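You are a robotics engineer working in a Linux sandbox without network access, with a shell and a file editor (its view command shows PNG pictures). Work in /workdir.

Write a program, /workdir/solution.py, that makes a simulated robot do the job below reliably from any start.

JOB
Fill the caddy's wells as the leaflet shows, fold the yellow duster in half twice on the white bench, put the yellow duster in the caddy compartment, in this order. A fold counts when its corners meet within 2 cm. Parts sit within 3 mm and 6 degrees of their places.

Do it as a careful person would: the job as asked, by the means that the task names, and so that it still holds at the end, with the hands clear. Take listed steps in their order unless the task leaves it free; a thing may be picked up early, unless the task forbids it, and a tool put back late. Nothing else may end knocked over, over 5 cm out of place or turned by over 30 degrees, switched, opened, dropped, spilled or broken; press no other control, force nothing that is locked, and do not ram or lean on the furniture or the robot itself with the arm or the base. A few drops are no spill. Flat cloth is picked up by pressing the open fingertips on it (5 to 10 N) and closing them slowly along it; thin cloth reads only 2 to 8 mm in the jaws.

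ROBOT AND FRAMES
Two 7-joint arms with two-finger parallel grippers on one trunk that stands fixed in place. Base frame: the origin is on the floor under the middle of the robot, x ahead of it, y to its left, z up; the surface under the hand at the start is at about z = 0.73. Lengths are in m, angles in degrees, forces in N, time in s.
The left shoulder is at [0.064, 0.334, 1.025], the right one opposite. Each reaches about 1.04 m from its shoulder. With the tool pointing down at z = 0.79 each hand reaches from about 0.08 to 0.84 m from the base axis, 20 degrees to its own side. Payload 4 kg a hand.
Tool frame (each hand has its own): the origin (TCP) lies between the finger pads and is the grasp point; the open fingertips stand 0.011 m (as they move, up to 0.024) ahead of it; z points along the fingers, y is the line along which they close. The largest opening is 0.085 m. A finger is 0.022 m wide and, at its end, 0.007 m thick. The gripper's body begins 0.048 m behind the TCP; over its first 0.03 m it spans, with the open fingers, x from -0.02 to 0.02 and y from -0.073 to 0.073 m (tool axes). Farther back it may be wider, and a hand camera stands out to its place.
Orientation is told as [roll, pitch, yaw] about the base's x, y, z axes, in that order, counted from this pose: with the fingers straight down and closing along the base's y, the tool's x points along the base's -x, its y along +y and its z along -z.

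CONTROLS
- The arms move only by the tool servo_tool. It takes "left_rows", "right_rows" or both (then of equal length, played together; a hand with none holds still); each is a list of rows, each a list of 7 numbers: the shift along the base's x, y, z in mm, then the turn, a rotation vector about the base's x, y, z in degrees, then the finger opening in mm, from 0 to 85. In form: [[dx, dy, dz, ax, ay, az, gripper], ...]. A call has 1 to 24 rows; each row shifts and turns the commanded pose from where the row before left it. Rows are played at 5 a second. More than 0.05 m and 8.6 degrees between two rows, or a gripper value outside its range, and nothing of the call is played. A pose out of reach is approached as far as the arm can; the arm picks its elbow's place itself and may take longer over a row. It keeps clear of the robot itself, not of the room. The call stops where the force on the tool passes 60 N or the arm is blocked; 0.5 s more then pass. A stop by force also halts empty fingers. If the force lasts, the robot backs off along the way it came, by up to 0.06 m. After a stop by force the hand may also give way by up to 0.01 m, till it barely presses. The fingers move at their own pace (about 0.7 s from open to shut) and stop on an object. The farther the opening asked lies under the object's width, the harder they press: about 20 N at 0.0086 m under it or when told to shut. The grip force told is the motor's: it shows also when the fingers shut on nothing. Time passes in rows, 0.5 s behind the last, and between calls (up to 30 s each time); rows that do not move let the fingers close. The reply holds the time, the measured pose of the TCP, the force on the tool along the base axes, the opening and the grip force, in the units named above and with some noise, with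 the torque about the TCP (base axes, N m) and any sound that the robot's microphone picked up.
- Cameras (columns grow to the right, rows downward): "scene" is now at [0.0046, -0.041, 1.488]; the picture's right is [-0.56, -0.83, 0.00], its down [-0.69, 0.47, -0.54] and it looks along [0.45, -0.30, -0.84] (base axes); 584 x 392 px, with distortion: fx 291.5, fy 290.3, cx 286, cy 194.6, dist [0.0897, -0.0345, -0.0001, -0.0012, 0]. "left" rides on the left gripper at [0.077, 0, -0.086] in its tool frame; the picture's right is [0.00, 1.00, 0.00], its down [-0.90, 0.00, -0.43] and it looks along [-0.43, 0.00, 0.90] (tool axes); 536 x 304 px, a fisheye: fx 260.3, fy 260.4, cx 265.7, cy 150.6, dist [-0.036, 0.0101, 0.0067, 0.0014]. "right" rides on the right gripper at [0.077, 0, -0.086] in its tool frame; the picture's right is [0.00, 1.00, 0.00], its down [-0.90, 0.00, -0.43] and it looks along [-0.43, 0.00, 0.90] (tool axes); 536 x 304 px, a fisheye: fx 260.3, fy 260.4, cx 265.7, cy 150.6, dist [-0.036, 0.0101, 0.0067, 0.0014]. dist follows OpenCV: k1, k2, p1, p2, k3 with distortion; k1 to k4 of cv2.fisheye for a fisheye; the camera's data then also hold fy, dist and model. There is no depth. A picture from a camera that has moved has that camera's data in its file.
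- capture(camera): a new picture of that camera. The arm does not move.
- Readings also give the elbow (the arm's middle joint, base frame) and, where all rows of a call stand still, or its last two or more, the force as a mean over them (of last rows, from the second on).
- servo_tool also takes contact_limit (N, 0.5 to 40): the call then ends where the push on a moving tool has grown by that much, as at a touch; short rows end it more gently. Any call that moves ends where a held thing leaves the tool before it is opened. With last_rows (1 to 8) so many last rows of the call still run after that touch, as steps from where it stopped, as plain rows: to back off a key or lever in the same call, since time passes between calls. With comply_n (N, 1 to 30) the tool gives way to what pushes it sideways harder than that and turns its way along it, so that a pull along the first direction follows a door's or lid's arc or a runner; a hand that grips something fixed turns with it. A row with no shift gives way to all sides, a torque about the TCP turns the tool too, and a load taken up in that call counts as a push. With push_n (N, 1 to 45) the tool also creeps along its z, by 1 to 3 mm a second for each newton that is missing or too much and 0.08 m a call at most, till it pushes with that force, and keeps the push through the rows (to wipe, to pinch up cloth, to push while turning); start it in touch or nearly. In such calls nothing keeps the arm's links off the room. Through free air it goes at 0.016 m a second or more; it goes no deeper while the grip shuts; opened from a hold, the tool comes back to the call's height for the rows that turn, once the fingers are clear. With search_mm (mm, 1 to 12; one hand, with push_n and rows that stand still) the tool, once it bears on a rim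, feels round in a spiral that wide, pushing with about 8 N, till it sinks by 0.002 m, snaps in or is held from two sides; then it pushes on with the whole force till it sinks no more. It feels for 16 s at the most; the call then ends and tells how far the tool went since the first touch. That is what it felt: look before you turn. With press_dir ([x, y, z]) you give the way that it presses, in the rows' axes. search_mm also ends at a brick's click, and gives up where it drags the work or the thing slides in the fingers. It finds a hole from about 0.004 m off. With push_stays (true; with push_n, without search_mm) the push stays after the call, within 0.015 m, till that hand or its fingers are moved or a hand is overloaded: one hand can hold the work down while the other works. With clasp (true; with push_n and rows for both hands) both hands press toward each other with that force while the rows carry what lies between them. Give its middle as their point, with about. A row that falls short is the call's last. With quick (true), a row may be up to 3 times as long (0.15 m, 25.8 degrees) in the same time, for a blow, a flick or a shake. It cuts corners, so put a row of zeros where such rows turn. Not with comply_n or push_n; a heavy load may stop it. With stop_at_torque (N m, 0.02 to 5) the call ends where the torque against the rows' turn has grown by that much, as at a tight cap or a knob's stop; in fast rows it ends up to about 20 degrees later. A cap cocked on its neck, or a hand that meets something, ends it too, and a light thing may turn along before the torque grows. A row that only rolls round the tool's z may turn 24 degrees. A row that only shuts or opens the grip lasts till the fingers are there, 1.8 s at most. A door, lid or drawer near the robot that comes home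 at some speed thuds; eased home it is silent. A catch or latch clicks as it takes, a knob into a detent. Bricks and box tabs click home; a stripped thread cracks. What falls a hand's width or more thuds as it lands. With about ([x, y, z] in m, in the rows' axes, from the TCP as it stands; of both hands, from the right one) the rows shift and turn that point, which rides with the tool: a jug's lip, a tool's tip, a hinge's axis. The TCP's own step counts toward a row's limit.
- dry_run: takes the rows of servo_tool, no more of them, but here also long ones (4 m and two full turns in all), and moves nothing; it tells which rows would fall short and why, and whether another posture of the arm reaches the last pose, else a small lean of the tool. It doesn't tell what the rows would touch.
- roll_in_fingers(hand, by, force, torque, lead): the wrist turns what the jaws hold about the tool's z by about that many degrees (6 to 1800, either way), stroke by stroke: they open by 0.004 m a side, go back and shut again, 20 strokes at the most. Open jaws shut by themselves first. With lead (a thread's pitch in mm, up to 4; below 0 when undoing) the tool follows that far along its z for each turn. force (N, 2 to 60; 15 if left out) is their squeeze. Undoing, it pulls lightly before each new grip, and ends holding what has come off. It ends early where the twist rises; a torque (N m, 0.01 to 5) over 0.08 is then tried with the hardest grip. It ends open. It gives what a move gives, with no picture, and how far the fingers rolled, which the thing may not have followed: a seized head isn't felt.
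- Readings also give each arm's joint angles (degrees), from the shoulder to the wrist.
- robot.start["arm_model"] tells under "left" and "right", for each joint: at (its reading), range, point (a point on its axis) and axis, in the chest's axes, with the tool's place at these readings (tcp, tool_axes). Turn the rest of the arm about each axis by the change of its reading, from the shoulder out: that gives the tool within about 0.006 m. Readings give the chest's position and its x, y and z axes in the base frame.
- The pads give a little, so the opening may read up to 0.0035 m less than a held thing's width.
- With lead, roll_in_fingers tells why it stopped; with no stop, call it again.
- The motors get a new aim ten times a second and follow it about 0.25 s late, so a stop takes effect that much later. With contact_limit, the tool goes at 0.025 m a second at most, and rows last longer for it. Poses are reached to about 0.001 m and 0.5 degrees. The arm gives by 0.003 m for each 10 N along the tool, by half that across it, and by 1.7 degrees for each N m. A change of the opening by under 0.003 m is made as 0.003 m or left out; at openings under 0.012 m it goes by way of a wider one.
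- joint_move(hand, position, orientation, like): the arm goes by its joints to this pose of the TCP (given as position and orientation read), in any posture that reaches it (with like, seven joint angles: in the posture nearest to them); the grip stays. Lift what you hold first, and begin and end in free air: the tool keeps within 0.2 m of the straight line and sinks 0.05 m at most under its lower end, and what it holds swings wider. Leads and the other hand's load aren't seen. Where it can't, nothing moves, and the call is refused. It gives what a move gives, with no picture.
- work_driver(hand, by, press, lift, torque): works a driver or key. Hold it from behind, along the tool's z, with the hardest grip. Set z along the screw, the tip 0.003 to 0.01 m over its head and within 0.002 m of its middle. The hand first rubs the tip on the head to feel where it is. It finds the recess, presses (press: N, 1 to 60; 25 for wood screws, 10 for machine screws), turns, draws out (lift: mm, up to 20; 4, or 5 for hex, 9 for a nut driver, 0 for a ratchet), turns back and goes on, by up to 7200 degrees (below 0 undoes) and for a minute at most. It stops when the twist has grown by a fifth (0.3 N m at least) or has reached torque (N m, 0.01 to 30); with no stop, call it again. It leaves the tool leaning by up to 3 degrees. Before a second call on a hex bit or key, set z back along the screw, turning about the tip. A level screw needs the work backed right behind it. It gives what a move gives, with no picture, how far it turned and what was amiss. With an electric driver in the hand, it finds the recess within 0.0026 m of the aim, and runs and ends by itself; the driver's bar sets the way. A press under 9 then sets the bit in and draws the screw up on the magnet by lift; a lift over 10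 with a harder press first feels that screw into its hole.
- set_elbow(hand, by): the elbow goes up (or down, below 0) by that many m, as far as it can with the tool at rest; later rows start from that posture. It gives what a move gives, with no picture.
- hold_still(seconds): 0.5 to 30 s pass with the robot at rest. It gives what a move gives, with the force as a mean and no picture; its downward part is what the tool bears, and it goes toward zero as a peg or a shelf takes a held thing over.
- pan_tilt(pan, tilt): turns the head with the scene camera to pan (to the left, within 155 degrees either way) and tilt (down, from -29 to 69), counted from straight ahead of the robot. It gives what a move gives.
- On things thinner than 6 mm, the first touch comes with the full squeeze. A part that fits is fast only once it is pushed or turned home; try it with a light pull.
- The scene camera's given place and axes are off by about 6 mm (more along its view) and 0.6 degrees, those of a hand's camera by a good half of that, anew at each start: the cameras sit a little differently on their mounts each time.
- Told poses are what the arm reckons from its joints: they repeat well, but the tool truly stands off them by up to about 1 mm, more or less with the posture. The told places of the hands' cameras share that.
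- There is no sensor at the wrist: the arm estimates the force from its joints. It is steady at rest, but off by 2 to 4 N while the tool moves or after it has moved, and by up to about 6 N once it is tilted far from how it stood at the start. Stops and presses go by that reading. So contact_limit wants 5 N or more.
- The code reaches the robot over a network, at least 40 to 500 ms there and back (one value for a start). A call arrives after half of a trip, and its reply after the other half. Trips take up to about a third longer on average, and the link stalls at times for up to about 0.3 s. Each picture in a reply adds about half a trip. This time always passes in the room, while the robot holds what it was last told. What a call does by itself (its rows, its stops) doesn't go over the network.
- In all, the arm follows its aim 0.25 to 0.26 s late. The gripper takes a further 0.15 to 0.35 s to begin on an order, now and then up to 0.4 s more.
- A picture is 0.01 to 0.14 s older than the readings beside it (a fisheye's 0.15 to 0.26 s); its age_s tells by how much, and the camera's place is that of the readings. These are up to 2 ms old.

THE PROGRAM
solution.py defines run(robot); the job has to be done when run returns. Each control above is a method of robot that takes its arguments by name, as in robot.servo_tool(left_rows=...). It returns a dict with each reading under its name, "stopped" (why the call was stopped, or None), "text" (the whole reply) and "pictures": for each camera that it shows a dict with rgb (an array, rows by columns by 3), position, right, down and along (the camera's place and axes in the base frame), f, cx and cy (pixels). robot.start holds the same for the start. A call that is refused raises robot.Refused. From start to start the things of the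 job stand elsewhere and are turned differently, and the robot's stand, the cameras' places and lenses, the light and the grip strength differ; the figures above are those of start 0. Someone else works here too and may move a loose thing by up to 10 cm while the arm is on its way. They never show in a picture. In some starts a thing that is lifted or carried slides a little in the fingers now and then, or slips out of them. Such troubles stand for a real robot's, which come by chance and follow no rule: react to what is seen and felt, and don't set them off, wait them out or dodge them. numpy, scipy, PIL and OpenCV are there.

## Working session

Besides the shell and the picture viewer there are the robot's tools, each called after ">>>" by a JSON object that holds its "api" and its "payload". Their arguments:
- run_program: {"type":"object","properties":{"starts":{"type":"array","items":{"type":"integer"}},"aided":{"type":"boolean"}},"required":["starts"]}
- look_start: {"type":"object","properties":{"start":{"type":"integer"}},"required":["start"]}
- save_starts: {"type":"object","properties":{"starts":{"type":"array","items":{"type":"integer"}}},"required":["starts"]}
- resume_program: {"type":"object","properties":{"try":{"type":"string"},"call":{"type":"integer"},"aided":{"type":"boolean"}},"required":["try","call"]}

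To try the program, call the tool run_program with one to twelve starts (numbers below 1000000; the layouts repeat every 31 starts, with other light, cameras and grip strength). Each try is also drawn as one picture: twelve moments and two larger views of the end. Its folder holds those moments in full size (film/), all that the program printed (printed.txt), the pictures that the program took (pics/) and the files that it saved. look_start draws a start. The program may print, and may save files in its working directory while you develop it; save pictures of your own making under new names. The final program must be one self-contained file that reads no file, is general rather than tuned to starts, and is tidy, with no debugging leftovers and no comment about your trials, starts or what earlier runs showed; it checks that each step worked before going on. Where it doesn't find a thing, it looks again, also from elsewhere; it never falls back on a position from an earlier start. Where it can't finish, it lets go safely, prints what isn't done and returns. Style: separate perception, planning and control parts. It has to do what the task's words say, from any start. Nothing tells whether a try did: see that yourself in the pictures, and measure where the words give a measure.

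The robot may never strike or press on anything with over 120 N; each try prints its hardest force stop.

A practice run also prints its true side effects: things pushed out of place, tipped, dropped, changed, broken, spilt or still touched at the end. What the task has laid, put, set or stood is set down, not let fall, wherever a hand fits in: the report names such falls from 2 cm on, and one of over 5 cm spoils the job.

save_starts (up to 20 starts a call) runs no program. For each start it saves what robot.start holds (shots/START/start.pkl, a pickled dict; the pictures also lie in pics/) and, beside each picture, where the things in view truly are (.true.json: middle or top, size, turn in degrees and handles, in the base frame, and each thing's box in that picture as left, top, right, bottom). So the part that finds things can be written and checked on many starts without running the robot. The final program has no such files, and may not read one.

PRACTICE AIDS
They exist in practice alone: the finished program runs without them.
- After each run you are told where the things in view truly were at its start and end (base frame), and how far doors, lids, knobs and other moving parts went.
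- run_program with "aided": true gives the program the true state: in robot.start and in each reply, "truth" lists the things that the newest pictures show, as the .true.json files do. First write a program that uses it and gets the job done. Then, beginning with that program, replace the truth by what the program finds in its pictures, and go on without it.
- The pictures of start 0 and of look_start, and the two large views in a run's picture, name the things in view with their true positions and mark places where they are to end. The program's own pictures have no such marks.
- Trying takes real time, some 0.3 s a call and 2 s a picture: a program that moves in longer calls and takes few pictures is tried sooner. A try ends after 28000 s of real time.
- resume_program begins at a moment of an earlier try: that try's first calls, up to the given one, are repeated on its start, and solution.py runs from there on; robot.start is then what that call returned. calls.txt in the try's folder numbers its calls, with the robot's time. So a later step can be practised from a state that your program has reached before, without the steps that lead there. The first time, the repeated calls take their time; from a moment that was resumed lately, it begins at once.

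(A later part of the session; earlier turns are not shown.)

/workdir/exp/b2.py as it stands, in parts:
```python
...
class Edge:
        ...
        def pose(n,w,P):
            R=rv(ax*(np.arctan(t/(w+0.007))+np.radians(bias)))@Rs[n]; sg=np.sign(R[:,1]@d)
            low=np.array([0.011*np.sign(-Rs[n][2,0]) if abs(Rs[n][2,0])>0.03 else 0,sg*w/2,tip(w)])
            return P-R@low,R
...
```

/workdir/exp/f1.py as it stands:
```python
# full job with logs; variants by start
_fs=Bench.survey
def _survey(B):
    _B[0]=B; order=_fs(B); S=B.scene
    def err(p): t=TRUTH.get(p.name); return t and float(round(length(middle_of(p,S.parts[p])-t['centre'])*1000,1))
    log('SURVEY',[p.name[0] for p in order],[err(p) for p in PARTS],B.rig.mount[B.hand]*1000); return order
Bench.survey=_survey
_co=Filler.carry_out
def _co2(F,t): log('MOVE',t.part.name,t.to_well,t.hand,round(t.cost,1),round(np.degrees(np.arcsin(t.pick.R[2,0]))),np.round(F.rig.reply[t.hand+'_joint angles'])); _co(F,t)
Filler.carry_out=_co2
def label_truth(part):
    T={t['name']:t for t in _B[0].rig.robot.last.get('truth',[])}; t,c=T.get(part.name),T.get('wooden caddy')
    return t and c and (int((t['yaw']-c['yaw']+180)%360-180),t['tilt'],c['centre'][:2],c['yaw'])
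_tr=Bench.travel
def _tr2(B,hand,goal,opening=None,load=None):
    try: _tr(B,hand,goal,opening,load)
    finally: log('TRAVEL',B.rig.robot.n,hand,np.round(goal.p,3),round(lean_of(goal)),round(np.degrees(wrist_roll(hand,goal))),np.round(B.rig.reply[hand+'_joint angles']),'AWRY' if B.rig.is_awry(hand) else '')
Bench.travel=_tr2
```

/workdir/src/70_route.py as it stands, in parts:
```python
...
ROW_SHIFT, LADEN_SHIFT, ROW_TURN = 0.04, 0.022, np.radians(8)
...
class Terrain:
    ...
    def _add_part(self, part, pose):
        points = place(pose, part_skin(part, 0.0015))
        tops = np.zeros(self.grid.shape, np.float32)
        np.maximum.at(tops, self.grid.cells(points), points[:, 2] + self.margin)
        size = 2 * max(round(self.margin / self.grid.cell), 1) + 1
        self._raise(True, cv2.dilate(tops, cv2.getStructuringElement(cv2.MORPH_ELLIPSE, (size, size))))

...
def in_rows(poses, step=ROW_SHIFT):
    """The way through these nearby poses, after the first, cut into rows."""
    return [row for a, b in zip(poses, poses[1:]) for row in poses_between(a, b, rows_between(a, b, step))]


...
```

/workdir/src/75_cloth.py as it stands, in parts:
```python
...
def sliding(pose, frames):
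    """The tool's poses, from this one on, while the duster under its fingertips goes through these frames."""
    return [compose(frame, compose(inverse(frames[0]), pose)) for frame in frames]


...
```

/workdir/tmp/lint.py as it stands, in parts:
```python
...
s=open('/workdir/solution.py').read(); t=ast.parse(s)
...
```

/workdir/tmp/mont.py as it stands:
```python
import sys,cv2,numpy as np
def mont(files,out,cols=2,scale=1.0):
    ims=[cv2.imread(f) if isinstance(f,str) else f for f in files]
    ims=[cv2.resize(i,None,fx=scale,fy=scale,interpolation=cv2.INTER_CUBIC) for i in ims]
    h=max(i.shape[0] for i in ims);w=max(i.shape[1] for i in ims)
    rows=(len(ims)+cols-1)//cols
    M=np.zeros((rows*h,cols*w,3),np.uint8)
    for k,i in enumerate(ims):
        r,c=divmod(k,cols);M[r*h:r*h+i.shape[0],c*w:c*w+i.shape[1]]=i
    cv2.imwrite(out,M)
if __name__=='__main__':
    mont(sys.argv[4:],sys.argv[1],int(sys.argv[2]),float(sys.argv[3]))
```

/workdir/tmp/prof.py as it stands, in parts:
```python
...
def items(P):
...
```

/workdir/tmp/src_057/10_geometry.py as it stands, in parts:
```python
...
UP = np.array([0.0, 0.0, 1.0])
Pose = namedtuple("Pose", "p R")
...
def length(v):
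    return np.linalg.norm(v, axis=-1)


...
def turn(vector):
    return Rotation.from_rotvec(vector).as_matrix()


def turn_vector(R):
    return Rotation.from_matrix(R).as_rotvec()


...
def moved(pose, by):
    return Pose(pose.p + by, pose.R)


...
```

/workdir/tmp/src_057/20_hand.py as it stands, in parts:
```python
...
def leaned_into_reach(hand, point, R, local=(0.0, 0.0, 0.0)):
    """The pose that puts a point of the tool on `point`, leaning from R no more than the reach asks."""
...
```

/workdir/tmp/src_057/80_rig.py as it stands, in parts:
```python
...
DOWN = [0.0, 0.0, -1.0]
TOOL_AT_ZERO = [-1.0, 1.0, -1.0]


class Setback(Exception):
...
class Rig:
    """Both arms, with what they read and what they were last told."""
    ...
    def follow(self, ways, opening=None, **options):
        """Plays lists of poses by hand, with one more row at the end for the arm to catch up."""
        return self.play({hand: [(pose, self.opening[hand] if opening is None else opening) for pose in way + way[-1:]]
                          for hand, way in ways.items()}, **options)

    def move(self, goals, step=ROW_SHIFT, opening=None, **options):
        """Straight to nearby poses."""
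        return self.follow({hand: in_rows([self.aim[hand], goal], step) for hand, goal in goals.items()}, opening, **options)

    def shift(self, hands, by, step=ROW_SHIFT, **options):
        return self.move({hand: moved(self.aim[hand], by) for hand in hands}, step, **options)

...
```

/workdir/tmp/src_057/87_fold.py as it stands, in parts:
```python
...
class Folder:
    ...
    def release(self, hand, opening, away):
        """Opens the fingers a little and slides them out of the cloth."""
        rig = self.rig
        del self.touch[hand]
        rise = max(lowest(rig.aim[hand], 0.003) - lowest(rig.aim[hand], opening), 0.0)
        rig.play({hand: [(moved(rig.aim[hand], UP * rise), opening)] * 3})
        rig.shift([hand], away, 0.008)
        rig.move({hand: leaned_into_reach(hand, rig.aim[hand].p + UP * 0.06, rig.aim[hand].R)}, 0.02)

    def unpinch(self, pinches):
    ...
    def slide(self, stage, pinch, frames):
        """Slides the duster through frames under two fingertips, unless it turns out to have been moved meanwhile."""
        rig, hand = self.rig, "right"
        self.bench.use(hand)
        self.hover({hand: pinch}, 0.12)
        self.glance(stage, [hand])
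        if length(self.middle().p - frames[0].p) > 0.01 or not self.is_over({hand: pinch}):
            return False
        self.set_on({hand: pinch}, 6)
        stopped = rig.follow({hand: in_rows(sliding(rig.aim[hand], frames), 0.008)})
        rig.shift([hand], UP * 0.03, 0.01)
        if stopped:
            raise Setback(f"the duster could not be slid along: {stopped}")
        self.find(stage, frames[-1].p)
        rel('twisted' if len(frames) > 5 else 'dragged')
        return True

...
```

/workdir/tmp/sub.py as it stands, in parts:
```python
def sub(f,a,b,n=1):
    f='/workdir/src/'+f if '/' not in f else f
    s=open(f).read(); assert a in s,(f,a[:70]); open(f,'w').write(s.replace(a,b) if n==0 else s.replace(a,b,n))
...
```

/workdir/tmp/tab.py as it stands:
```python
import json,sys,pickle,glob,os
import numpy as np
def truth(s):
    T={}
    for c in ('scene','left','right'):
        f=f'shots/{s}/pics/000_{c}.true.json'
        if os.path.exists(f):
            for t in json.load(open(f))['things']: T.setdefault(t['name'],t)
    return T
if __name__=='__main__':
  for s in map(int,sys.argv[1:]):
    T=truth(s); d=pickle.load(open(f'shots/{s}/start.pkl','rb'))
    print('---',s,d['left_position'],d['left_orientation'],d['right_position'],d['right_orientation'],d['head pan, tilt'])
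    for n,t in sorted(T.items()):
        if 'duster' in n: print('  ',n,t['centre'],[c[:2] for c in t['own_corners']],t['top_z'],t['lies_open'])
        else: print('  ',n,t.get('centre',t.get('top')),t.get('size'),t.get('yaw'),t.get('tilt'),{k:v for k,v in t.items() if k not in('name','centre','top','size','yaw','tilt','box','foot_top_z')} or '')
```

```bash
cd /workdir && diff tmp/src_057/70_route.py src/70_route.py; diff tmp/src_057/82_bench.py src/82_bench.py; cat src/82_bench.py; grep -n "def sliding" -A14 src/75_cloth.py; grep -n "def playable" -A30 src/*.py
```

```text
5c5
< ROW_SHIFT, ROW_TURN = 0.04, np.radians(8)
---
> ROW_SHIFT, LADEN_SHIFT, ROW_TURN = 0.04, 0.022, np.radians(8)
8a9
> EDGE_ROOM = 0.07
9a11
> Crossing = namedtuple("Crossing", "cost poses lifts")
15c17
<     def __init__(self, scene, margin, headroom, without=None, wall=WALL_ROOM):
---
>     def __init__(self, scene, margin, headroom, without=None, wall=WALL_ROOM, by_leaflet=None):
21c23
<         self._raise(y < LEAFLET_WIDTH / 2 + 2 * margin + 0.004, np.minimum(slope, BENCH_TOP + LEAFLET_HEIGHT))
---
>         self._raise(y < LEAFLET_WIDTH / 2 + (by_leaflet or 2 * margin + 0.004), np.minimum(slope, BENCH_TOP + LEAFLET_HEIGHT))
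84,85c86,95
< def route(terrain, hand, start, goal, skin, joint):
<     """Up, across and down from start to goal, as low and as directly as the terrain allows."""
---
> def detours(bench, start, goal):
>     """Points that a route may go by, the straight way first."""
>     inward, aside = -bench.R[:, 0], np.cross(UP, unit(level(goal - start) + 1e-6))
>     middle = (start + goal) / 2
>     return [middle, middle + 0.07 * aside, middle - 0.07 * aside, middle + 0.2 * inward,
>             start + 0.12 * inward, goal + 0.12 * inward, start + 0.25 * inward, goal + 0.25 * inward]
> 
> 
> def crossings(terrain, hand, start, goal, skin, joint, vias, step):
>     """The way by each of these points: its cost, its poses, and how far each of them must rise to be clear."""
87,92c97
<     inward = -terrain.grid.frame.R[:, 0]
<     aside = np.cross(UP, unit(level(goal.p - start.p) + 1e-6))
<     middle = (start.p + goal.p) / 2
<     options = []
<     for via in [middle, middle + 0.07 * aside, middle - 0.07 * aside, middle + 0.2 * inward,
<                 start.p + 0.12 * inward, goal.p + 0.12 * inward, start.p + 0.25 * inward, goal.p + 0.25 * inward]:
---
>     for via in vias:
94c99
<         count = int(max(marks[2] / ROW_SHIFT, angle / ROW_TURN)) + 1
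---
>         count = int(max(marks[2] / step, angle / ROW_TURN)) + 1
99,102c104,109
<         options.append((0.01 * count + 0.2 * marks[2] + 4 * lifts.max(), lifts[::2], poses[::2]))
<         if lifts.max() <= max(lifts[0], lifts[-1]) < 0.1:
<             break
<     _, lifts, poses = min(options, key=lambda option: option[0])
---
>         yield Crossing(0.25 * step * count + 0.2 * marks[2] + 4 * lifts.max(), poses[::2], lifts[::2])
> 
> 
> def up_and_over(hand, start, goal, crossing, step):
>     """The rows of a way up, across and down; None if it would go unduly high."""
>     _, poses, lifts = crossing
108c115,141
<     return in_rows(rise + across[1:-1] + fall)
---
>     return in_rows(rise + across[1:-1] + fall, step)
> 
> 
> def empty_route(scene, hand, start, goal, joint, opening):
>     """From start to goal, as low and as directly as the terrain allows."""
>     terrain, options = Terrain(scene, TRAVEL_MARGIN, TRAVEL_MARGIN, wall=WALL_PASS), []
>     for way in crossings(terrain, hand, start, goal, hand_skin(round(opening, 3)), joint, detours(scene.bench, start.p, goal.p), ROW_SHIFT):
>         options.append(way)
>         if way.lifts.max() <= max(way.lifts[0], way.lifts[-1]) < 0.1:
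>             break
>     return up_and_over(hand, start, goal, min(options, key=lambda way: way.cost), ROW_SHIFT)
> 
> 
> def laden_route(scene, hand, start, goal, joint, part, hold):
>     """From start to goal with a part, which may slide down or fall: slowly, low, and away from the bench's edge."""
>     body = place(hold, part_skin(part, 0.008))
>     skin = np.vstack([hand_skin(round(span_of(part, hold), 3)), body, body + [0.0, 0.0, SLIDE_ROOM]])
>     terrain = min((Terrain(scene, TRAVEL_MARGIN, TRAVEL_MARGIN, part, WALL_PASS, room) for room in (None, 0.018, 0.012)),
>                   key=lambda terrain: max(terrain.lift(start, skin), terrain.lift(goal, skin), 0.04))
>     vias = [*detours(scene.bench, start.p, goal.p), *circle(start.p, 0.08, 8)[0], *circle(goal.p, 0.08, 8)[0]]
> 
>     def cost(way):
>         x, y, _ = local_to(scene.bench, [pose.p for pose in way.poses]).T
>         inside = np.minimum(BENCH_DEPTH / 2 + x, BENCH_WIDTH / 2 - abs(y))
>         return way.cost + np.sum(0.2 * way.lifts + 1.5 * np.maximum(EDGE_ROOM - inside, 0.0))
> 
>     return up_and_over(hand, start, goal, min(crossings(terrain, hand, start, goal, skin, joint, vias, LADEN_SHIFT), key=cost), LADEN_SHIFT)
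34,39c34,37
<         """Rows from start to goal. `load` is a held part, which may slide down, with its pose in the tool frame."""
<         skin = hand_skin(round(opening if load is None else span_of(*load), 3))
<         if load is not None:
<             body = place(load[1], part_skin(load[0], 0.008))
<             skin = np.vstack([skin, body, body + [0.0, 0.0, SLIDE_ROOM]])
<         return route(Terrain(self.scene, TRAVEL_MARGIN, TRAVEL_MARGIN, load and load[0], WALL_PASS), hand, start, goal, skin, joint)
---
>         """Rows from start to goal. `load` is a held part with its pose in the tool frame."""
>         if load is None:
>             return empty_route(self.scene, hand, start, goal, joint, opening)
>         return laden_route(self.scene, hand, start, goal, joint, *load)
# --------------------------------------------------------------------------------------
# Control: getting about the bench and looking at it
# --------------------------------------------------------------------------------------

LOOK_HEIGHT, FREE_HEIGHT = 0.92, 0.96
SURVEY = ((0.02, 0.02), (0.02, 0.17), (0.12, 0.31), (0.0, 0.32), (-0.13, 0.32))
WIDER_SURVEY = ((-0.2, 0.15), (-0.15, 0.0), (-0.17, -0.2), (0.0, -0.2), (-0.05, 0.15), (0.2, 0.32), (-0.2, 0.32))


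class Bench:
    """The robot at the bench: what it knows of the scene, and the moves that keep clear of it."""

    def __init__(self, robot):
        self.rig = Rig(robot)
        self.scene = None
        self.calibrated, self.parked = set(), set()
        self.hand = None

    def find_scene(self):
        """Finds the bench, the caddy and the leaflet, turning the head if the first pictures don't show them."""
        views = [self.rig.view_of(camera, picture) for camera, picture in self.rig.robot.start["pictures"].items()]
        for pan, tilt in ((0, 55), (40, 55), (-40, 55), (20, 68), (-20, 68), (None, None)):
            bench = find_bench(views)
            things = bench and (find_caddy(views, bench), find_leaflet(views, bench))
            if things and None not in things:
                self.scene = Scene(bench, *things)
                return
            if pan is not None:
                self.rig.turn_head(pan, tilt)
                views.append(self.rig.look("scene"))
        raise Setback("the bench, the caddy and the leaflet were not all found")

    def way(self, hand, start, goal, joint, opening, load=None):
        """Rows from start to goal. `load` is a held part with its pose in the tool frame."""
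        if load is None:
            return empty_route(self.scene, hand, start, goal, joint, opening)
        return laden_route(self.scene, hand, start, goal, joint, *load)

    def travel(self, hand, goal, opening=None, load=None):
        rig = self.rig
        if opening is not None and abs(opening - rig.opening[hand]) > 0.001:
            rig.grip([hand], opening)
        self.turn_to(hand, goal.p)
        rows = self.way(hand, rig.aim[hand], goal, rig.last_joint(hand), rig.opening[hand], load)
        if rows and rig.is_awry(hand) and not rig.would_reach({hand: rows}):
            self.unwind(hand)
            rows = self.way(hand, rig.aim[hand], goal, rig.last_joint(hand), rig.opening[hand], load)
        stopped = "no free way" if rows is None else rig.follow({hand: rows})
        if stopped:
            raise Setback(f"the {hand} hand did not get there: {stopped}")

    def unwind(self, hand):
        """Takes the hand up and away from the wall, where its arm is free to find a better posture."""
        rig, bench = self.rig, self.scene.bench
        high = leaned_into_reach(hand, level(rig.aim[hand].p, max(rig.aim[hand].p[2], FREE_HEIGHT)), rig.aim[hand].R)
        back = max(local_to(bench, high.p)[0] + 0.18, 0.0) * bench.R[:, 0]
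        log('UNWIND', MM(high.p), np.round(rig.reply[hand + '_joint angles']))
        rig.follow({hand: in_rows([rig.aim[hand], high, leaned_into_reach(hand, high.p - back, high.R)])})
        rig.settle(hand)
        rig.rearrange(hand)

    def park(self, hand):
        """Draws the hand in and swings it out to its own side."""
        if hand not in self.parked:
            rig, bench = self.rig, self.scene.bench
            self.travel(hand, stand_by(hand, bench, heading(rig.aim[hand].p - SHOULDER[hand])))
            aside = stand_by(hand, bench, SIDE[hand] * PARKED)
            if not rig.swing_to(hand, aside):
                self.travel(hand, aside)
            self.parked.add(hand)

    def park_both(self, last):
        self.park(OTHER[last])
        self.park(last)

    def turn_to(self, hand, point):
        """Swings a parked hand round toward a point, so that its arm reaches out in a good posture."""
        if hand in self.parked:
            self.parked.remove(hand)
            self.rig.swing_to(hand, stand_by(hand, self.scene.bench, heading(point - SHOULDER[hand])))

    def use(self, hand):
        """Makes room for a hand, and the first time finds how its camera sits."""
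        self.park(OTHER[hand])
        self.hand = hand
        if hand not in self.calibrated:
            self.calibrate(hand)

    def calibrate(self, hand):
        rig, scene = self.rig, self.scene
        point = level(place(scene.caddy, [0.06, 0.0, 0.0]), 0.87)
        rolls = np.radians([135, 45, -45, -135]) * (1 if wrist_roll(hand, rig.aim[hand]) > 0 else -1)
        views = []
        for roll in rolls:
            side = along(heading(point - SHOULDER[hand]) + roll)
            self.travel(hand, leaned_into_reach(hand, point, tool_frame(side)), WIDE_OPEN)
            views.append(rig.look(hand).without(scene.bodies()))
        caddy, fit = calibrate(views, scene.caddy, scene.empty_wells())
        if share_found(fit) < 0.8:
            again = calibrate(views, find_caddy(views, scene.bench) or caddy, scene.empty_wells())
            caddy, fit = max((caddy, fit), again, key=lambda found: share_found(found[1]))
        log('CALIBRATED', hand, round(share_found(fit), 2))
        if share_found(fit) < 0.6:
            raise Setback("the caddy was not found from close by")
        scene.move_caddy(caddy)
        rig.mount[hand] = fit.values[4:]
        self.calibrated.add(hand)
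        return [view.mounted(rig.mount[hand]) for view in views]

    def follow_caddy(self, view):
        """Brings the caddy's pose up to date from a hand's view, with the head's help if it has been moved.

        Tells how far it stood from where it was last seen.
        """
        scene, before = self.scene, self.scene.caddy
        caddy, fit = refine_caddy([view.without(scene.bodies())], before, scene.empty_wells())
        if share_found(fit) < 0.5:
            scene.move_caddy(find_caddy([view, self.rig.look("scene")], scene.bench, before) or before)
            caddy, fit = refine_caddy([view.without(scene.bodies())], scene.caddy, scene.empty_wells(), (12, 8, 5, 3, 2, 2))
        scene.move_caddy(caddy if share_found(fit) >= 0.5 else before)
        if share_found(fit) < 0.5:
            raise Setback("the caddy was not found")
        return length(place(caddy, rectangle(*CADDY_TOP_FACE)) - place(before, rectangle(*CADDY_TOP_FACE))).max()

    def look_over(self, point, height=LOOK_HEIGHT, local=(0.0, 0.0, 0.0), side=None):
        """A view with a point of the tool over a point, and if that can be with the camera to this side, or else left or right."""
        hand, now = self.hand, self.rig.aim[self.hand]
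        terrain = Terrain(self.scene, TRAVEL_MARGIN, TRAVEL_MARGIN)

        def cost(pose):
            roll = wrist_roll(hand, pose)
            askew = abs(pose.R[:, 0] @ self.scene.bench.R[:, 0]) if side is None else 4 * length(pose.R[:, 0] - side)
            return (abs(roll - wrist_roll(hand, now)) * 0.3 + 10 * (abs(roll) > ROLL_LIMIT) + 4 * length(swing_and_twist(pose.R)[0])
                    + 30 * max(terrain.lift(pose, hand_skin(WIDE_OPEN)), 0) + askew)

        pose = min((leaned_into_reach(hand, level(point, height), tool_frame(along(angle)), local) for angle in HEADINGS[::2]), key=cost)
        lift = max(terrain.lift(pose, hand_skin(WIDE_OPEN)), 0)
        if lift < 0.15:
            self.travel(hand, leaned_into_reach(hand, pose.p + UP * lift, pose.R), WIDE_OPEN)
        return self.rig.look(hand)

    def nearer_hand(self, point):
        return min(HANDS, key=lambda hand: abs(length(level(point - SHOULDER[hand])) - 0.4))

    def survey(self):
        """Looks the bench over, and tells the order of the parts that the leaflet shows."""
        scene = self.scene
        self.hand = self.nearer_hand(place(scene.bench, [0.0, 0.12, 0.0]))
        self.park_both(self.hand)
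        views = self.calibrate(self.hand)
        order = None
        for back, side in ((0.04, 0.0), (0.07, 0.06), (0.07, -0.06), (0.12, 0.0)):
            views.append(self.look_over(place(scene.leaflet, [-back, PLAN_CENTRE[0] + side, 0.0]), 0.91))
            scene.leaflet = find_leaflet(views, scene.bench) or scene.leaflet
            order = read_plan(views, scene.leaflet)
            if order:
                break
        else:
            raise Setback("the leaflet could not be read")
        views += [self.look_over(place(scene.bench, [*stop, 0.0])) for stop in SURVEY]
        past_caddy = [view.without([caddy_box(scene.caddy)]) for view in views]
        scene.bench = refine_bench(past_caddy, scene.bench, (16, 10, 6, 3, 2))
        scene.board = find_board(past_caddy, scene.bench, scene.caddy)
        self.search(views)
        return order

    def search(self, views, first=()):
        """Looks for the parts whose places aren't known, from these points first and then all over the bench."""
        scene = self.scene
        stops = [*first, *(place(scene.bench, [*stop, 0.0]) for stop in (SURVEY if len(first) else ()) + WIDER_SURVEY)]
        while True:
            if len(views) > 1:
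                find_parts(views, scene, min(SURE, LIKELY + 0.02 * len(stops)))
            if not scene.missing():
                return
            if not stops:
                raise Setback("not found: " + ", ".join(part.name for part in scene.missing()))
            views.append(self.look_over(stops.pop(0)))

    def look_again(self, part, everything=False):
        """Forgets where a part was, or all loose parts, and looks for them, first round that part's place."""
        scene = self.scene
        last, (ahead, left) = scene.parts.pop(part).p, scene.bench.R.T[:2]
        if everything:
            scene.parts = {other: scene.parts[other] for other in scene.filled}
        self.search([], [last + 0.05 * left, last - 0.05 * left, last - 0.06 * ahead])
72:def sliding(pose, frames):
73-    """The tool's poses, from this one on, while the duster under its fingertips goes through these frames."""
74-    return [compose(frame, compose(inverse(frames[0]), pose)) for frame in frames]
75-
76-
77-def drag_pinch(terrain, hand, frames, lead, tilts=range(0, 45, 3)):
78-    """The open fingertips on the duster, side by side and `lead` ahead of its middle, to slide it through frames; or None."""
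79-    start, way = frames[0], unit(frames[-1].p - frames[0].p)
80-    anchor, angles = level(start.p + lead * way, BENCH_TOP + 0.001), heading(start.R[:, 0]) + HEADINGS
81-    options = [(tilt + 25 * abs(np.cross(along(angle), way)[2]) + 10 * (sign < 0), angle, sign * tilt)
82-               for angle in angles for tilt in tilts for sign in (1, -1)]
83-    for _, angle, tilt in sorted(options):
84-        pinch = Pinch(anchor, along(angle + np.pi / 2), tool_frame(along(angle), tilt), DRAG_WIDTH)
85-        poses = sliding(pinch_pose(pinch), frames)
86-        if all(in_reach(hand, pose) for pose in poses) and is_free(terrain, hand, poses, DRAG_WIDTH):
src/70_route.py:74:def playable(starts, tracks):
src/70_route.py-75-    """Lists of (pose, opening) by hand, made equally long, with every step that is too long for a row cut up."""
src/70_route.py-76-    rows, lasts = {hand: [] for hand in tracks}, dict(starts)
src/70_route.py-77-    for k in range(max(map(len, tracks.values()))):
src/70_route.py-78-        goals = {hand: track[min(k, len(track) - 1)] for hand, track in tracks.items()}
src/70_route.py-79-        count = max(rows_between(lasts[hand], pose) for hand, (pose, _) in goals.items())
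src/70_route.py-80-        for hand, (pose, opening) in goals.items():
src/70_route.py-81-            rows[hand] += [(row, opening) for row in poses_between(lasts[hand], pose, count)]
src/70_route.py-82-            lasts[hand] = pose
src/70_route.py-83-    return rows
src/70_route.py-84-
src/70_route.py-85-
src/70_route.py-86-def detours(bench, start, goal):
src/70_route.py-87-    """Points that a route may go by, the straight way first."""
src/70_route.py-88-    inward, aside = -bench.R[:, 0], np.cross(UP, unit(level(goal - start) + 1e-6))
src/70_route.py-89-    middle = (start + goal) / 2
src/70_route.py-90-    return [middle, middle + 0.07 * aside, middle - 0.07 * aside, middle + 0.2 * inward,
src/70_route.py-91-            start + 0.12 * inward, goal + 0.12 * inward, start + 0.25 * inward, goal + 0.25 * inward]
src/70_route.py-92-
src/70_route.py-93-
src/70_route.py-94-def crossings(terrain, hand, start, goal, skin, joint, vias, step):
src/70_route.py-95-    """The way by each of these points: its cost, its poses, and how far each of them must rise to be clear."""
src/70_route.py-96-    axes, angle = turning(hand, start, goal, joint)
src/70_route.py-97-    for via in vias:
src/70_route.py-98-        marks = np.cumsum([0.0, length(via - start.p) + 1e-6, length(goal.p - via) + 1e-6])
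src/70_route.py-99-        count = int(max(marks[2] / step, angle / ROW_TURN)) + 1
src/70_route.py-100-        shares = np.linspace(0, 1, 2 * count + 1)
src/70_route.py-101-        points = np.column_stack([np.interp(shares * marks[2], marks, xs) for xs in zip(start.p, via, goal.p)])
src/70_route.py-102-        poses = [leaned_into_reach(hand, point, axes(share)) for point, share in zip(points, shares)]
src/70_route.py-103-        lifts = ndimage.maximum_filter1d([max(terrain.lift(pose, skin), 0.0) for pose in poses], 5)
src/70_route.py-104-        yield Crossing(0.25 * step * count + 0.2 * marks[2] + 4 * lifts.max(), poses[::2], lifts[::2])
```

```bash
cd /workdir && grep -h -B1 "STOP" runs/05[0-8]_*/log.txt | grep -v '^--' | awk '{ $1=""; print }' | cut -c1-90 | paste - - | sed -E 's/[0-9]+\.?[0-9]*//g; s/np.float//g' | awk '{print $1, $0}' | cut -c1-200 | sed -E 's/\[.*\]//' | sort | uniq -c | sort -rn | head -30; grep -n "def rows_between" -B2 -A16 src/*.py; cat src/85_fill.py
```

```text
     98 SIGHT  SIGHT     	 STOP  servo_tool stopped in row  (left hand): the force on the tool changed by as mu
     64 SIGHT  SIGHT   -  	 STOP  servo_tool stopped in row  (left hand): the force on the tool changed by as mu
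     58 SIGHT  SIGHT     	 STOP  servo_tool stopped in row  (left hand): the force on the tool changed by as muc
     54 SIGHT  SIGHT     	 STOP  servo_tool stopped in row  (right hand): the force on the tool changed by as m
     45 SIGHT  SIGHT   -  	 STOP  servo_tool stopped in row  (left hand): the force on the tool changed by as muc
     32 SIGHT  SIGHT   -  	 STOP  servo_tool stopped in row  (right hand): the force on the tool changed by as m
     14 SIGHT  SIGHT     	 STOP  servo_tool stopped in row  (right hand): the force on the tool changed by as mu
      4 SIGHT  SIGHT   -  	 STOP  servo_tool stopped in row  (right hand): the force on the tool changed by as mu
      4 PRESS  PRESS 	 STOP  servo_tool stopped in row  (right hand): the held thing left the tool; the comm
      2 TAKE  TAKE orange polish bottle  	 STOP  servo_tool stopped in row  (right hand): the held thing left the tool; the comm
      1 TAKE  TAKE white swab tube  	 STOP  servo_tool stopped in row  (left hand): the held thing left the tool; the comm
      1 TAKE  TAKE red buffing brush  	 STOP  servo_tool stopped in row  (left hand): the held thing left the tool; the comma
      1 TAKE  TAKE red buffing brush  	 STOP  servo_tool stopped in row  (left hand): the held thing left the tool; the comm
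      1 TAKE  TAKE green wax pot  	 STOP  servo_tool stopped in row  (left hand): the held thing left the tool; the comman
      1 TAKE  TAKE blue polish bottle  	 STOP  servo_tool stopped in row  (left hand): the held thing left the tool; the comm
      1 SIGHT  SIGHT   -  	 STOP  servo_tool stopped in row  (left hand): the force on the tool changed by as much
      1 SIGHT  SIGHT     	 STOP  servo_tool stopped in row  (right hand): the force on the tool changed by as muc
      1 FELT  FELT {} 	 STOP  servo_tool stopped in row  (left hand): it sank and bears again, or is held fro
src/70_route.py-57-
src/70_route.py-58-
src/70_route.py:59:def rows_between(a, b, step=ROW_SHIFT):
src/70_route.py-60-    return int(max(length(b.p - a.p) / step, length(turn_vector(b.R @ a.R.T)) / ROW_TURN) / 1.04) + 1
src/70_route.py-61-
src/70_route.py-62-
src/70_route.py-63-def poses_between(a, b, count):
src/70_route.py-64-    """Evenly from after a up to b."""
src/70_route.py-65-    by = turn_vector(b.R @ a.R.T)
src/70_route.py-66-    return [Pose(a.p + (b.p - a.p) * share, turn(by * share) @ a.R) for share in np.arange(1, count + 1) / count]
src/70_route.py-67-
src/70_route.py-68-
src/70_route.py-69-def in_rows(poses, step=ROW_SHIFT):
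src/70_route.py-70-    """The way through these nearby poses, after the first, cut into rows."""
src/70_route.py-71-    return [row for a, b in zip(poses, poses[1:]) for row in poses_between(a, b, rows_between(a, b, step))]
src/70_route.py-72-
src/70_route.py-73-
src/70_route.py-74-def playable(starts, tracks):
src/70_route.py-75-    """Lists of (pose, opening) by hand, made equally long, with every step that is too long for a row cut up."""
# --------------------------------------------------------------------------------------
# Control: filling the wells
# --------------------------------------------------------------------------------------

TOUCH = 6.0
SIGHT_HEIGHT = 0.022
SEAT_PLAY = 0.005
LABEL_PLAY = np.radians(3)


class Filler:
    """Moves the parts, one transfer at a time.

    `engaged` tells whether the fingers are down round a part, `hold` its pose in the tool frame once they
    grip it, and `span` its width between them.
    """

    def __init__(self, bench):
        self.bench, self.rig, self.scene = bench, bench.rig, bench.scene
        self.part = self.hand = self.hold = self.span = None
        self.engaged = False

    def fill_all(self):
        for part in self.bench.survey():
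            self.fill(part)
            if part.label and not self.face_label(part):
                print(f"{part.name}: its label could not be turned to the front")

    def check_all(self):
        """Sees that all parts still sit in their wells."""
        bench, scene = self.bench, self.scene
        unseen = dict(enumerate(scene.filled))
        for spot in ((0.03, 0.0), (0.09, 0.07), (0.09, -0.07), (0.15, 0.0)):
            view = bench.look_over(place(scene.caddy, [*spot, 0.0]), 0.89)
            bench.follow_caddy(view)
            unseen = {well: part for well, part in unseen.items() if not is_seated([view], scene, part, well)}
            if not unseen:
                return
        raise Setback("no longer seen in its well: " + ", ".join(part.name for part in unseen.values()))

    def fill(self, part):
        """Puts a part in the next well. After a setback it looks for the part anew, after every second one for all loose parts."""
        bench, scene, setbacks = self.bench, self.scene, 0
        for _ in range(16):
            self.part = part
            try:
                self.carry_out(self.choose(part))
            except Setback as setback:
                print(f"{self.part.name}: {setback}")
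                self.get_rid()
                setbacks += 1
                bench.look_again(self.part, everything=setbacks % 2 == 0)
                if length(scene.parts[part].p - scene.next_seat().p) < 0.006:
                    self.confirm(part, bench.look_over(scene.parts[part].p, 0.86))
            if part in scene.filled:
                return
            if setbacks > 6:
                break
        raise Setback(f"the {part.name} would not go into its well")

    def hands(self):
        return Hands({hand: wrist_roll(hand, self.rig.aim[hand]) for hand in HANDS},
                     {hand: 1.0 * (hand != self.bench.hand) + 0.5 * (hand not in self.bench.calibrated) for hand in HANDS})

    def choose(self, part):
        """The cheapest next transfer that the robot expects to be able to follow."""
        rig, bench = self.rig, self.bench
        for transfer in next_transfers(self.scene, part, self.hands())[:16]:
            hand, load = transfer.hand, (transfer.part, hold_of(transfer.pick, self.scene.parts[transfer.part]))
            opening = opening_for(span_of(*load), FINGER_PLAY)
            bench.use(hand)
            bench.turn_to(hand, transfer.pick.p)
            there = bench.way(hand, rig.aim[hand], transfer.pick, rig.last_joint(hand), opening)
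            onward = bench.way(hand, transfer.pick, transfer.put, wrist_roll(hand, transfer.pick), opening, load)
            away = [moved(transfer.put, UP * 0.05)]
            if there and onward and rig.would_reach({hand: there}) and rig.would_reach({hand: there + onward + away}):
                return transfer
        raise Setback("there is no way to take it")

    def carry_out(self, transfer):
        self.part, self.hand = transfer.part, transfer.hand
        if not self.take(transfer.pick):
            return
        self.rig.shift([self.hand], UP * 0.012, 0.006)
        self.check_grip()
        if transfer.to_well:
            self.insert(transfer.put)
            self.let_go()
            if not self.confirm(self.part, self.rig.look(self.hand)):
                raise Setback("it does not sit in its well")
        else:
            self.set_down(transfer.put)
            self.let_go()
            self.check_put()

    def over(self, tool):
        """The tool raised so that its fingertips are clear of the part."""
        top = place(self.scene.parts[self.part], part_skin(self.part, 0.008))[:, 2].max()
        lowest = place(tool, hand_skin(opening_for(self.span, FINGER_PLAY)))[:, 2].min()
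        return moved(tool, UP * (top + 0.012 - lowest))

    def take(self, pick):
        """Grips the part, unless it stands a little otherwise than was planned for."""
        rig, scene, part, hand = self.rig, self.scene, self.part, self.hand
        planned = scene.parts[part]
        self.span = span_of(part, hold_of(pick, planned))
        self.bench.travel(hand, self.over(pick), opening_for(self.span, FINGER_PLAY))
        pose, score = check_part([rig.look(hand)], scene, part, planned)
        log('TAKE',part.name,round(score,2),(pose.p-planned.p)*1000)
        if score < LIKELY:
            raise Setback("it is not where it was seen")
        scene.parts[part] = pose = settled(scene, part, pose)
        shift = level(middle_of(part, pose) - middle_of(part, planned))
        if length(shift) > 0.004 or pose.R[:, 2] @ planned.R[:, 2] < np.cos(np.radians(7)):
            return False
        aim = rig.corrected(hand, moved(pick, shift))
        rig.move({hand: self.over(aim)})
        self.engaged = True
        if rig.move({hand: aim}, 0.005, contact_limit=TOUCH + 1):
            if rig.pose[hand].p[2] > pick.p[2] + 0.002:
                raise Setback("the fingers met something on the way down")
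            rig.shift([hand], UP * 0.003)
        rig.grip([hand], 0.0, 1)
        rig.rest()
        self.hold = hold_of(rig.pose[hand], pose)
        self.check_grip()
        return True

    def holds(self):
        return self.hold is not None and -0.008 < self.rig.width(self.hand) - self.span < 0.002

    def check_grip(self):
        if not self.holds():
            raise Setback("it is not in the fingers")

    def carry_to(self, tool):
        """Takes the part to a pose of the tool and looks how it lies in the fingers and where the caddy is.

        Tells whether both are about as they were thought to be.
        """
        rig, scene, part, hand, before = self.rig, self.scene, self.part, self.hand, self.hold
        self.bench.travel(hand, tool, load=(part, before))
        self.check_grip()
        view = rig.look(hand)
        hold, share = find_held(view.without(scene.bodies(without=[part])), part, before)
        if share < 0.28:
            raise Setback("it could not be made out in the fingers")
        self.hold, scene.parts[part] = hold, compose(view.tool, hold)
        astray = self.bench.follow_caddy(view) if view.camera.R[2, 2] < -0.6 else 0.0
        log('SIGHT',round(share,2),(hold.p-before.p)*1000,round(hold_tilt(hold)-hold_tilt(before),1),round(astray*1000,1),rig.width(hand))
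        return astray < 0.005 and length(hold.p - before.p) < 0.006 and abs(hold_tilt(hold) - hold_tilt(before)) < 7

    def new_put(self, into):
        clearance = Clearance(self.scene, self.part)
        cost, _, put = best_put(clearance, into(clearance), self.hand, self.hold, [(0.0, self.rig.aim[self.hand])])
        if not np.isfinite(cost):
            raise Setback("it can't be set down as it lies in the fingers")
        return put

    def set_down(self, put):
        """Lowers the part in the compartment until that bears it."""
        for _ in range(3):
            if self.carry_to(moved(put, UP * SIGHT_HEIGHT)):
                break
            put = self.new_put(into_compartment)
        self.lower(SIGHT_HEIGHT + 0.01)
        self.check_grip()
        self.scene.parts[self.part] = compose(self.rig.pose[self.hand], self.hold)

    def lower(self, most):
        """Down until something bears the hand, and back till it barely presses."""
        if self.rig.shift([self.hand], -UP * most, 0.0025, contact_limit=TOUCH):
            self.rig.shift([self.hand], UP * 0.001)

    def insert(self, put):
        """Sights the part on its well and lowers it; where it lands on the rim, it is felt into the well."""
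        rig, scene, part, hand = self.rig, self.scene, self.part, self.hand

        def at(height):
            return tool_for(self.hold, moved(scene.next_seat(), UP * (WELL_DEPTH + height)), swing_and_twist(put.R)[1])

        def way_left():
            return compose(rig.pose[hand], self.hold).p[2] - scene.next_seat().p[2]

        for _ in range(5):
            if not self.carry_to(at(SIGHT_HEIGHT)):
                put = self.new_put(into_well)
                continue
            rig.move({hand: rig.corrected(hand, at(0.005))}, 0.01)
            rig.shift([hand], -UP * (WELL_DEPTH + 0.01), 0.0025, contact_limit=TOUCH + 1)
            log('DOWN',(compose(rig.pose[hand], self.hold).p-scene.next_seat().p)@tool_frame(at(0).R[:,0])*1000,rig.force(hand))
            for enough, feeling in ((0.003, {}), (SEAT_PLAY, {}), (SEAT_PLAY, {"search_mm": 2.5})):
                if way_left() > enough:
                    rig.press([hand], 8, rows=8, **feeling)
                    log('FELT',feeling,(compose(rig.pose[hand], self.hold).p-scene.next_seat().p)@tool_frame(at(0).R[:,0])*1000,rig.force(hand))
            self.check_grip()
            if way_left() <= SEAT_PLAY:
                rig.shift([hand], UP * 0.001)
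                scene.parts[part] = scene.next_seat()
                return
            rig.shift([hand], UP * (max(WELL_DEPTH - way_left(), 0.0) + 0.008), 0.004)
        raise Setback("it would not go into its well")

    def let_go(self):
        """Opens the fingers and raises them clear of the part."""
        rig, hand = self.rig, self.hand
        if not self.engaged:
            return
        if rig.opening[hand] == 0.0:
            rig.grip([hand], opening_for(self.span, RELEASE_PLAY), 1)
        self.hold, self.engaged = None, False
        rig.settle(hand)
        rig.move({hand: leaned_into_reach(hand, rig.aim[hand].p + UP * 0.065, rig.aim[hand].R)}, 0.015)

    def get_rid(self):
        """Frees the hand: what it holds is set down in the compartment, or failing that right under it."""
        if self.holds():
            try:
                self.set_down(self.new_put(into_compartment))
            except Setback:
                self.lower(0.15 if self.holds() else 0.0)
        self.let_go()

    def check_put(self):
        """Sees that the part is where it was put in the compartment."""
        scene, part = self.scene, self.part
        views = [self.rig.look(self.hand), self.bench.look_over(middle_of(part, scene.parts[part]))]
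        pose, score = check_part(views, scene, part, scene.parts[part])
        log('PUT',part.name,round(score,2),(pose.p-scene.parts[part].p)*1000)
        if score < LIKELY:
            raise Setback("it is not where it was put")
        scene.parts[part] = settled(scene, part, pose)

    def confirm(self, part, view):
        """Counts the part as done if the view shows it seated in the next well."""
        scene, well = self.scene, len(self.scene.filled)
        self.bench.follow_caddy(view)
        if is_seated([view], scene, part, well):
            scene.filled.append(part)
            scene.parts[part] = scene.seat(well)
        return part in scene.filled

    def label_error(self, part):
        """By how much a seated part's label is turned from the front, as seen from the side of the empty wells."""
        bench, scene, well = self.bench, self.scene, self.scene.filled.index(part)
        label = place(scene.seat(well), UP * part.label[1])
        its_end = scene.caddy.R @ along(np.pi + LABEL_ARC / 2)
        view = bench.look_over(label, label[2], (-0.055, 0.0, 0.05), its_end)
        bench.follow_caddy(view)
        return label_turn(view.without(scene.bodies(without=scene.filled)), part, scene.seat(well))

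    def face_label(self, part):
        """Turns a seated part, stroke by stroke, until its label is to the front; tells whether it is."""
        for _ in range(6):
            try:
                error = self.label_error(part)
                log('LABEL', part.name, round(np.degrees(error)), label_truth(part))
                if abs(error) < LABEL_PLAY:
                    return True
                self.twist(twists(self.scene, part, -error, self.hands()))
            except Setback as setback:
                print(f"{part.name}: {setback}")
                self.let_go()
        return False

    def twist(self, options):
        if not options:
            raise Setback("there is no room to turn it")
        _, self.part, _, self.hand, pick, put = options[0]
        log('TWIST', self.hand, round(options[0].cost, 1), round(np.degrees(turn_vector(put.R @ pick.R.T)[2])), round(np.degrees(np.arcsin(pick.R[2, 0]))))
        self.bench.use(self.hand)
        if self.take(pick):
            aim = self.rig.aim[self.hand]
            self.rig.move({self.hand: Pose(aim.p, put.R @ pick.R.T @ aim.R)})
            log('TWISTED', self.rig.force(self.hand))
            self.let_go()
```

```bash
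cd /workdir && grep -l "PRESS" runs/05[0-8]_*/log.txt | while read f; do grep -B1 -A2 "STOP.*held thing" $f | grep -A3 PRESS | cut -c1-170 | sed "s|^|$(dirname $f | xargs basename) |"; done; cat > tmp/e.py <<'EOF'
from sub import *
sub('src/80_rig.py', '''    def move(self, goals, step=ROW_SHIFT, opening=None, **options):
''', '''    def follow_open(self, hand, way):
        """Plays poses with open fingers, and goes on after a stop that only tells that something has left them."""
        for _ in range(4):
            stopped = self.follow({hand: way})
            if not stopped or LEFT_THE_FINGERS not in stopped:
                break
            way = way_on(way, self.pose[hand])
        return stopped

    def move(self, goals, step=ROW_SHIFT, opening=None, **options):
''')
sub('src/80_rig.py', '''TOOL_AT_ZERO = [-1.0, 1.0, -1.0]
''', '''TOOL_AT_ZERO = [-1.0, 1.0, -1.0]
LEFT_THE_FINGERS = "left the tool"
''')
sub('src/70_route.py', '''def playable(starts, tracks):
''', '''def way_on(way, reached):
    """What is left of a way from the pose in it that is nearest to the one reached."""
    apart = [length(pose.p - reached.p) + 0.1 * length(turn_vector(pose.R @ reached.R.T)) for pose in way]
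    return way[np.argmin(apart):]


def playable(starts, tracks):
''')
sub('src/87_fold.py', '''        stopped = rig.follow({hand: in_rows(sliding(rig.aim[hand], frames), 0.008)})
        rig.shift([hand], UP * 0.03, 0.01)
''', '''        stopped = rig.follow_open(hand, in_rows(sliding(rig.aim[hand], frames), 0.008))
        rig.follow_open(hand, in_rows([rig.aim[hand], moved(rig.aim[hand], UP * 0.03)], 0.01))
''')
sub('src/87_fold.py', '''        rig.shift([hand], away, 0.008)
        rig.move({hand: leaned_into_reach(hand, rig.aim[hand].p + UP * 0.06, rig.aim[hand].R)}, 0.02)
''', '''        rig.follow_open(hand, in_rows([rig.aim[hand], moved(rig.aim[hand], away)], 0.008))
        rig.follow_open(hand, in_rows([rig.aim[hand], leaned_into_reach(hand, rig.aim[hand].p + UP * 0.06, rig.aim[hand].R)], 0.02))
''')
EOF
PYTHONPATH=tmp python3 tmp/e.py && cat final.sh && cat tmp/smoke.py | head -40
```

```text
050_start647  687.0 PRESS [(np.float64(-0.9), 0, np.float64(5.1))]
050_start647  696.7 STOP 431 servo_tool stopped in row 3 (right hand): the held thing left the tool; the commanded pose is now the measured one
050_start647  702.6 TRAVEL 434 right [ 0.238 -0.584  0.904] 0 -45 [-20.  14.  42. 124. -13.  46. -29.] AWRY
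050_start647  703.8 FIND 1 (array([1, 1, 1, 1]), '(-315 -288) (-191 -277) (-194 -145) (-317 -158)', array([-0.,  8., -0.,  6.]))
053_start662  557.8 PRESS [(np.float64(-1.0), 0, np.float64(6.7))]
053_start662  565.5 STOP 410 servo_tool stopped in row 4 (right hand): the held thing left the tool; the commanded pose is now the measured one
053_start662  571.2 TRAVEL 413 right [ 0.612 -0.27   0.904] 0 -46 [ 20.  41.  25.  76. -18.  67. -33.] 
053_start662  572.3 FIND 1 (array([1, 1, 1, 1]), '(-316 -175) (-197 -165) (-201 -32) (-325 -45)', array([-4., 10.,  1.,  6.]))
057_start730  663.9 PRESS [(np.float64(-1.4), 0, np.float64(5.6))]
057_start730  673.6 STOP 479 servo_tool stopped in row 3 (right hand): the held thing left the tool; the commanded pose is now the measured one
057_start730  679.2 TRAVEL 482 right [ 0.234 -0.584  0.904] 0 -44 [-21.  13.  41. 124. -12.  46. -29.] AWRY
057_start730  680.3 FIND 1 (array([1, 1, 1, 1]), '(-316 -238) (-195 -234) (-194 -98) (-320 -112)', array([-3., 12.,  3.,  2.]))
058_start771  642.2 PRESS [(np.float64(-2.7), 0, np.float64(7.5))]
058_start771  642.2 STOP 436 servo_tool stopped in row 3 (right hand): the held thing left the tool; the commanded pose is now the measured one
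058_start771  645.1 SETBACK the duster could not be slid along: stopped in row 3 (right hand): the held thing left the tool; the commanded pose is now the measured one
058_start771  645.1 EXC  plan) |                 ~~~~~~~~~~~~~~~~~~^^^^^^^^^^^^^^^^^^^^ |   File "solution.py", line 2719, in take_by_faces |     for grip, way in plan(self.draw_to_ed
#!/bin/bash
cd /workdir
python3 - <<'P'
import glob,re,ast
parts=[open(f).read().strip('\n') for f in sorted(glob.glob('src/*.py'))]
lines=[l for l in '\n\n\n'.join(parts).split('\n') if not re.match(r"\s*(log|rel)\(",l)]
s='\n'.join(lines)+'\n'
ast.parse(s); open('solution.py','w').write(s)
print(len(lines),'lines; leftovers:',re.findall(r"\b(?:log|rel|MM|label_truth)\(|_tb\b|truth",s))
P
python3 tmp/lint.py
from plan import *
import dev,fake
dev.log=lambda *a:None; dev.refine_near_edge=lambda v,s:s.bench; dev.rel=lambda *a:print(a[0],end=' '); dev.MM=lambda p:0; dev.past_duster=lambda v:v; dev.corner_near=lambda v,s,g,d:g+0.003
class Fk(fake.Fake):
    def servo_tool(s,**a):
        o=super().servo_tool(**a)
        for h in HANDS: o[h+'_gripper_width']=max(o[h+'_gripper_width'],0.004)
        return o
for s in map(int,sys.argv[1:]):
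    B=Bench(Fk(s)); B.scene=sc=truth_scene(s); sc.filled=list(PARTS); sc.move_caddy(sc.caddy); B.calibrated=set(HANDS); F=Folder(B); ys=strip_middle(sc,-0.125)+.056; n={HALVED:0,QUARTERED:0,FLAT:0,STOWED:0}
    def find(stage,near):
        B.use('right'); B.look_over(near,BENCH_TOP,(-0.035,0,.2)); n[stage]+=1
        c={HALVED:[-.17,ys-.04,0]}.get(stage) if n[stage]<2 else None
        c=local_to(sc.bench,near)*[1,1,0] if c is None else c
        F.sheet=Sheet(place(sc.bench,DIAGONALS*[stage.depth/2,stage.width/2,0]+c),np.ones(4,bool),None)
    F.find=find; F.glance=lambda *a:None; dev.flanks=lambda *a:np.zeros(2); B.rig.look=lambda c:None; B.follow_caddy=lambda v:0.0
    F.fold_once(); F.fold_again(); F.stow(); print(s,round(B.rig.reply['time']))
```

```bash
cd /workdir && cat build.sh; cat tmp/plan.py | head -20; cat > tmp/st.py <<'EOF'
from plan import *
import dev,fake
dev.log=lambda *a:None
class Fk(fake.Fake):
    n=0
    def servo_tool(s,**a):
        s.n+=1
        if s.n in (1,2):
            a={k:(v[:3] if k.endswith('_rows') else v) for k,v in a.items()}
            o=super().servo_tool(**a); o['stopped']='stopped in row 3 (right hand): the held thing left the tool; the commanded pose is now the measured one'; return o
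        return super().servo_tool(**a)
r=Rig(Fk(0)); a=r.aim['right']
way=in_rows([a,Pose(a.p+[0.03,0.02,0],turn(UP*1.5)@a.R)],0.008)
print(len(way), r.follow_open('right',way), r.robot.n, length(r.pose['right'].p-way[-1].p), length(turn_vector(r.pose['right'].R@way[-1].R.T)))
EOF
./build.sh exp/dbg.py exp/cl.py exp/f1.py >/dev/null; PYTHONPATH=tmp:$PYTHONPATH python3 tmp/st.py; PYTHONPATH=tmp:$PYTHONPATH timeout 200 python3 tmp/smoke.py 0; ./final.sh
```

```text
#!/bin/bash
# usage: build.sh [extra files appended]
cd /workdir
python3 - "$@" <<'P'
import sys,glob
parts=[open(f).read().strip('\n') for f in sorted(glob.glob('src/*.py'))+sys.argv[1:]]
open('solution.py','w').write('\n\n\n'.join(parts)+'\n')
P
python3 -c "import ast;ast.parse(open('/workdir/solution.py').read())" && wc -l solution.py
from dev import *
import time
SC=pickle.load(open('tmp/sc23.pkl','rb'))
def truth_scene(s):
    T=tab.truth(s); B=tframe(T['white bench']); t=T.get('polishing kit leaflet'); L=moved(tframe(t,.73),-tframe(t).R[:,0]*.0945) if t else Pose(place(B,[.095,.03,0]),B.R)
    sc=Scene(B,tframe(T['wooden caddy'],CADDY_TOP),L); t=T.get('polishing project board'); sc.board=tframe(t) if t else Pose(place(B,[-.095,.18,0]),B.R)
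    for p in PARTS:
        t=T[p.name]; sc.parts[p]=Pose(*SC[s][4][p.name]) if t['tilt']>10 else upright(*t['centre'][:2],t['foot_top_z'][0],0)
    return sc
if __name__=='__main__':
  for s in (map(int,sys.argv[1:]) if sys.argv[1:] else range(31)):
    sc=truth_scene(s); rolls={h:0 for h in HANDS}; hc={h:0 for h in HANDS}; o=[]; t0=time.time()
    for k,p in enumerate(PARTS):
        for n in range(6):
            R=next_transfers(sc,p,Hands(rolls,hc))
            if not R: o.append('NONE'); break
            t=R[0]; hold=hold_of(t.pick,sc.parts[t.part]); o.append('%s%s%s %.1f t%d/%d'%(t.part.name[0],'W' if t.to_well else 'C',t.hand[0],t.cost,round(np.degrees(np.arcsin(t.pick.R[2,0]))),round(hold_tilt(hold))))
            hc={h:1.5*(h!=t.hand) for h in HANDS}; rolls[t.hand]=wrist_roll(t.hand,t.put); sc.parts[t.part]=compose(t.put,hold)
            if t.to_well: break
        sc.filled.append(p); sc.parts[p]=sc.seat(k)
11 stopped in row 3 (right hand): the held thing left the tool; the commanded pose is now the measured one 4 0.0 0.0
dragged flat pinched fold1 swung dragged low clamped arch laid2 fold2 twisted low clamped hang3 laid end 0 197
2837 lines; leftovers: ['log(']
unused top: []
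unused methods: []
longest lines [150, 148, 145, 145, 145] 25
```

```bash
cd /workdir && sed -n 1,40p tmp/fake.py | cut -c1-220; cat tmp/dev.py | head
```

```text
"""kinematic stand-in for the robot to catch plain errors"""
import pickle,numpy as np,sys,os
from scipy.spatial.transform import Rotation as R
class Fake:
    class Refused(Exception): pass
    def __init__(s,k):
        s.start=pickle.load(open(f'/workdir/shots/{k}/start.pkl','rb')); s.o=dict(s.start); s.o['stopped']=None; s.o['text']=''
    def servo_tool(s,**a):
        o=dict(s.o)
        for h in('left','right'):
            rows=a.get(h+'_rows',[]); assert len(rows)<=24
            for r in rows:
                assert np.linalg.norm(r[:3])<=50 and np.linalg.norm(r[3:6])<=8.6 and 0<=r[6]<=85,r
                o[h+'_position']=list(np.array(o[h+'_position'])+np.array(r[:3])/1000); o[h+'_orientation']=list((R.from_rotvec(r[3:6],degrees=True)*R.from_euler('xyz',o[h+'_orientation'],degrees=True)).as_euler('xyz',de
                q=list(o[h+'_joint angles']); q[6]+=r[5]*(-1 if h=='left' else 1); o[h+'_joint angles']=q
        o['time']+=0.5+0.2*max(len(a.get(h+'_rows',[])) for h in('left','right')); s.o=o; return o
    def joint_move(s,hand,position,orientation,like):
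        s.o=dict(s.o); s.o[hand+'_position']=position; s.o[hand+'_orientation']=orientation; s.o[hand+'_joint angles']=like; return s.o
    def hold_still(s,seconds): s.o=dict(s.o); s.o['time']+=seconds; return s.o
    def capture(s,camera): return {'pictures':s.start['pictures'],'text':''}
    def dry_run(s,**a): return {'text':''}
if __name__=='__main__':
    os.makedirs('/tmp/fk_start%s'%sys.argv[1],exist_ok=True); os.chdir('/tmp/fk_start%s'%sys.argv[1]); sys.path.insert(0,'/workdir'); import solution; solution.run(Fake(int(sys.argv[1]))); print(open('log.txt').read())
import sys,glob,json,pickle,os
sys.path.insert(0,'/workdir/tmp')
from mont import mont
import tab
for _f in sorted(glob.glob('/workdir/src/*.py')): exec(compile(open(_f).read(),_f,'exec'))
np.set_printoptions(precision=4,suppress=True,linewidth=200)
CAM_IN_TOOL=Pose(np.array([0.077,0,-0.086]),np.array([[0,1,0],[-0.9028,0,-0.43],[-0.43,0,0.9028]]).T)
def loadv(png,opening=0.085,mount=(0,)*6):
    p=json.load(open(png[:-4]+'.json')); p['rgb']=cv2.imread(png)[...,::-1].copy()
    v=View(p)
```

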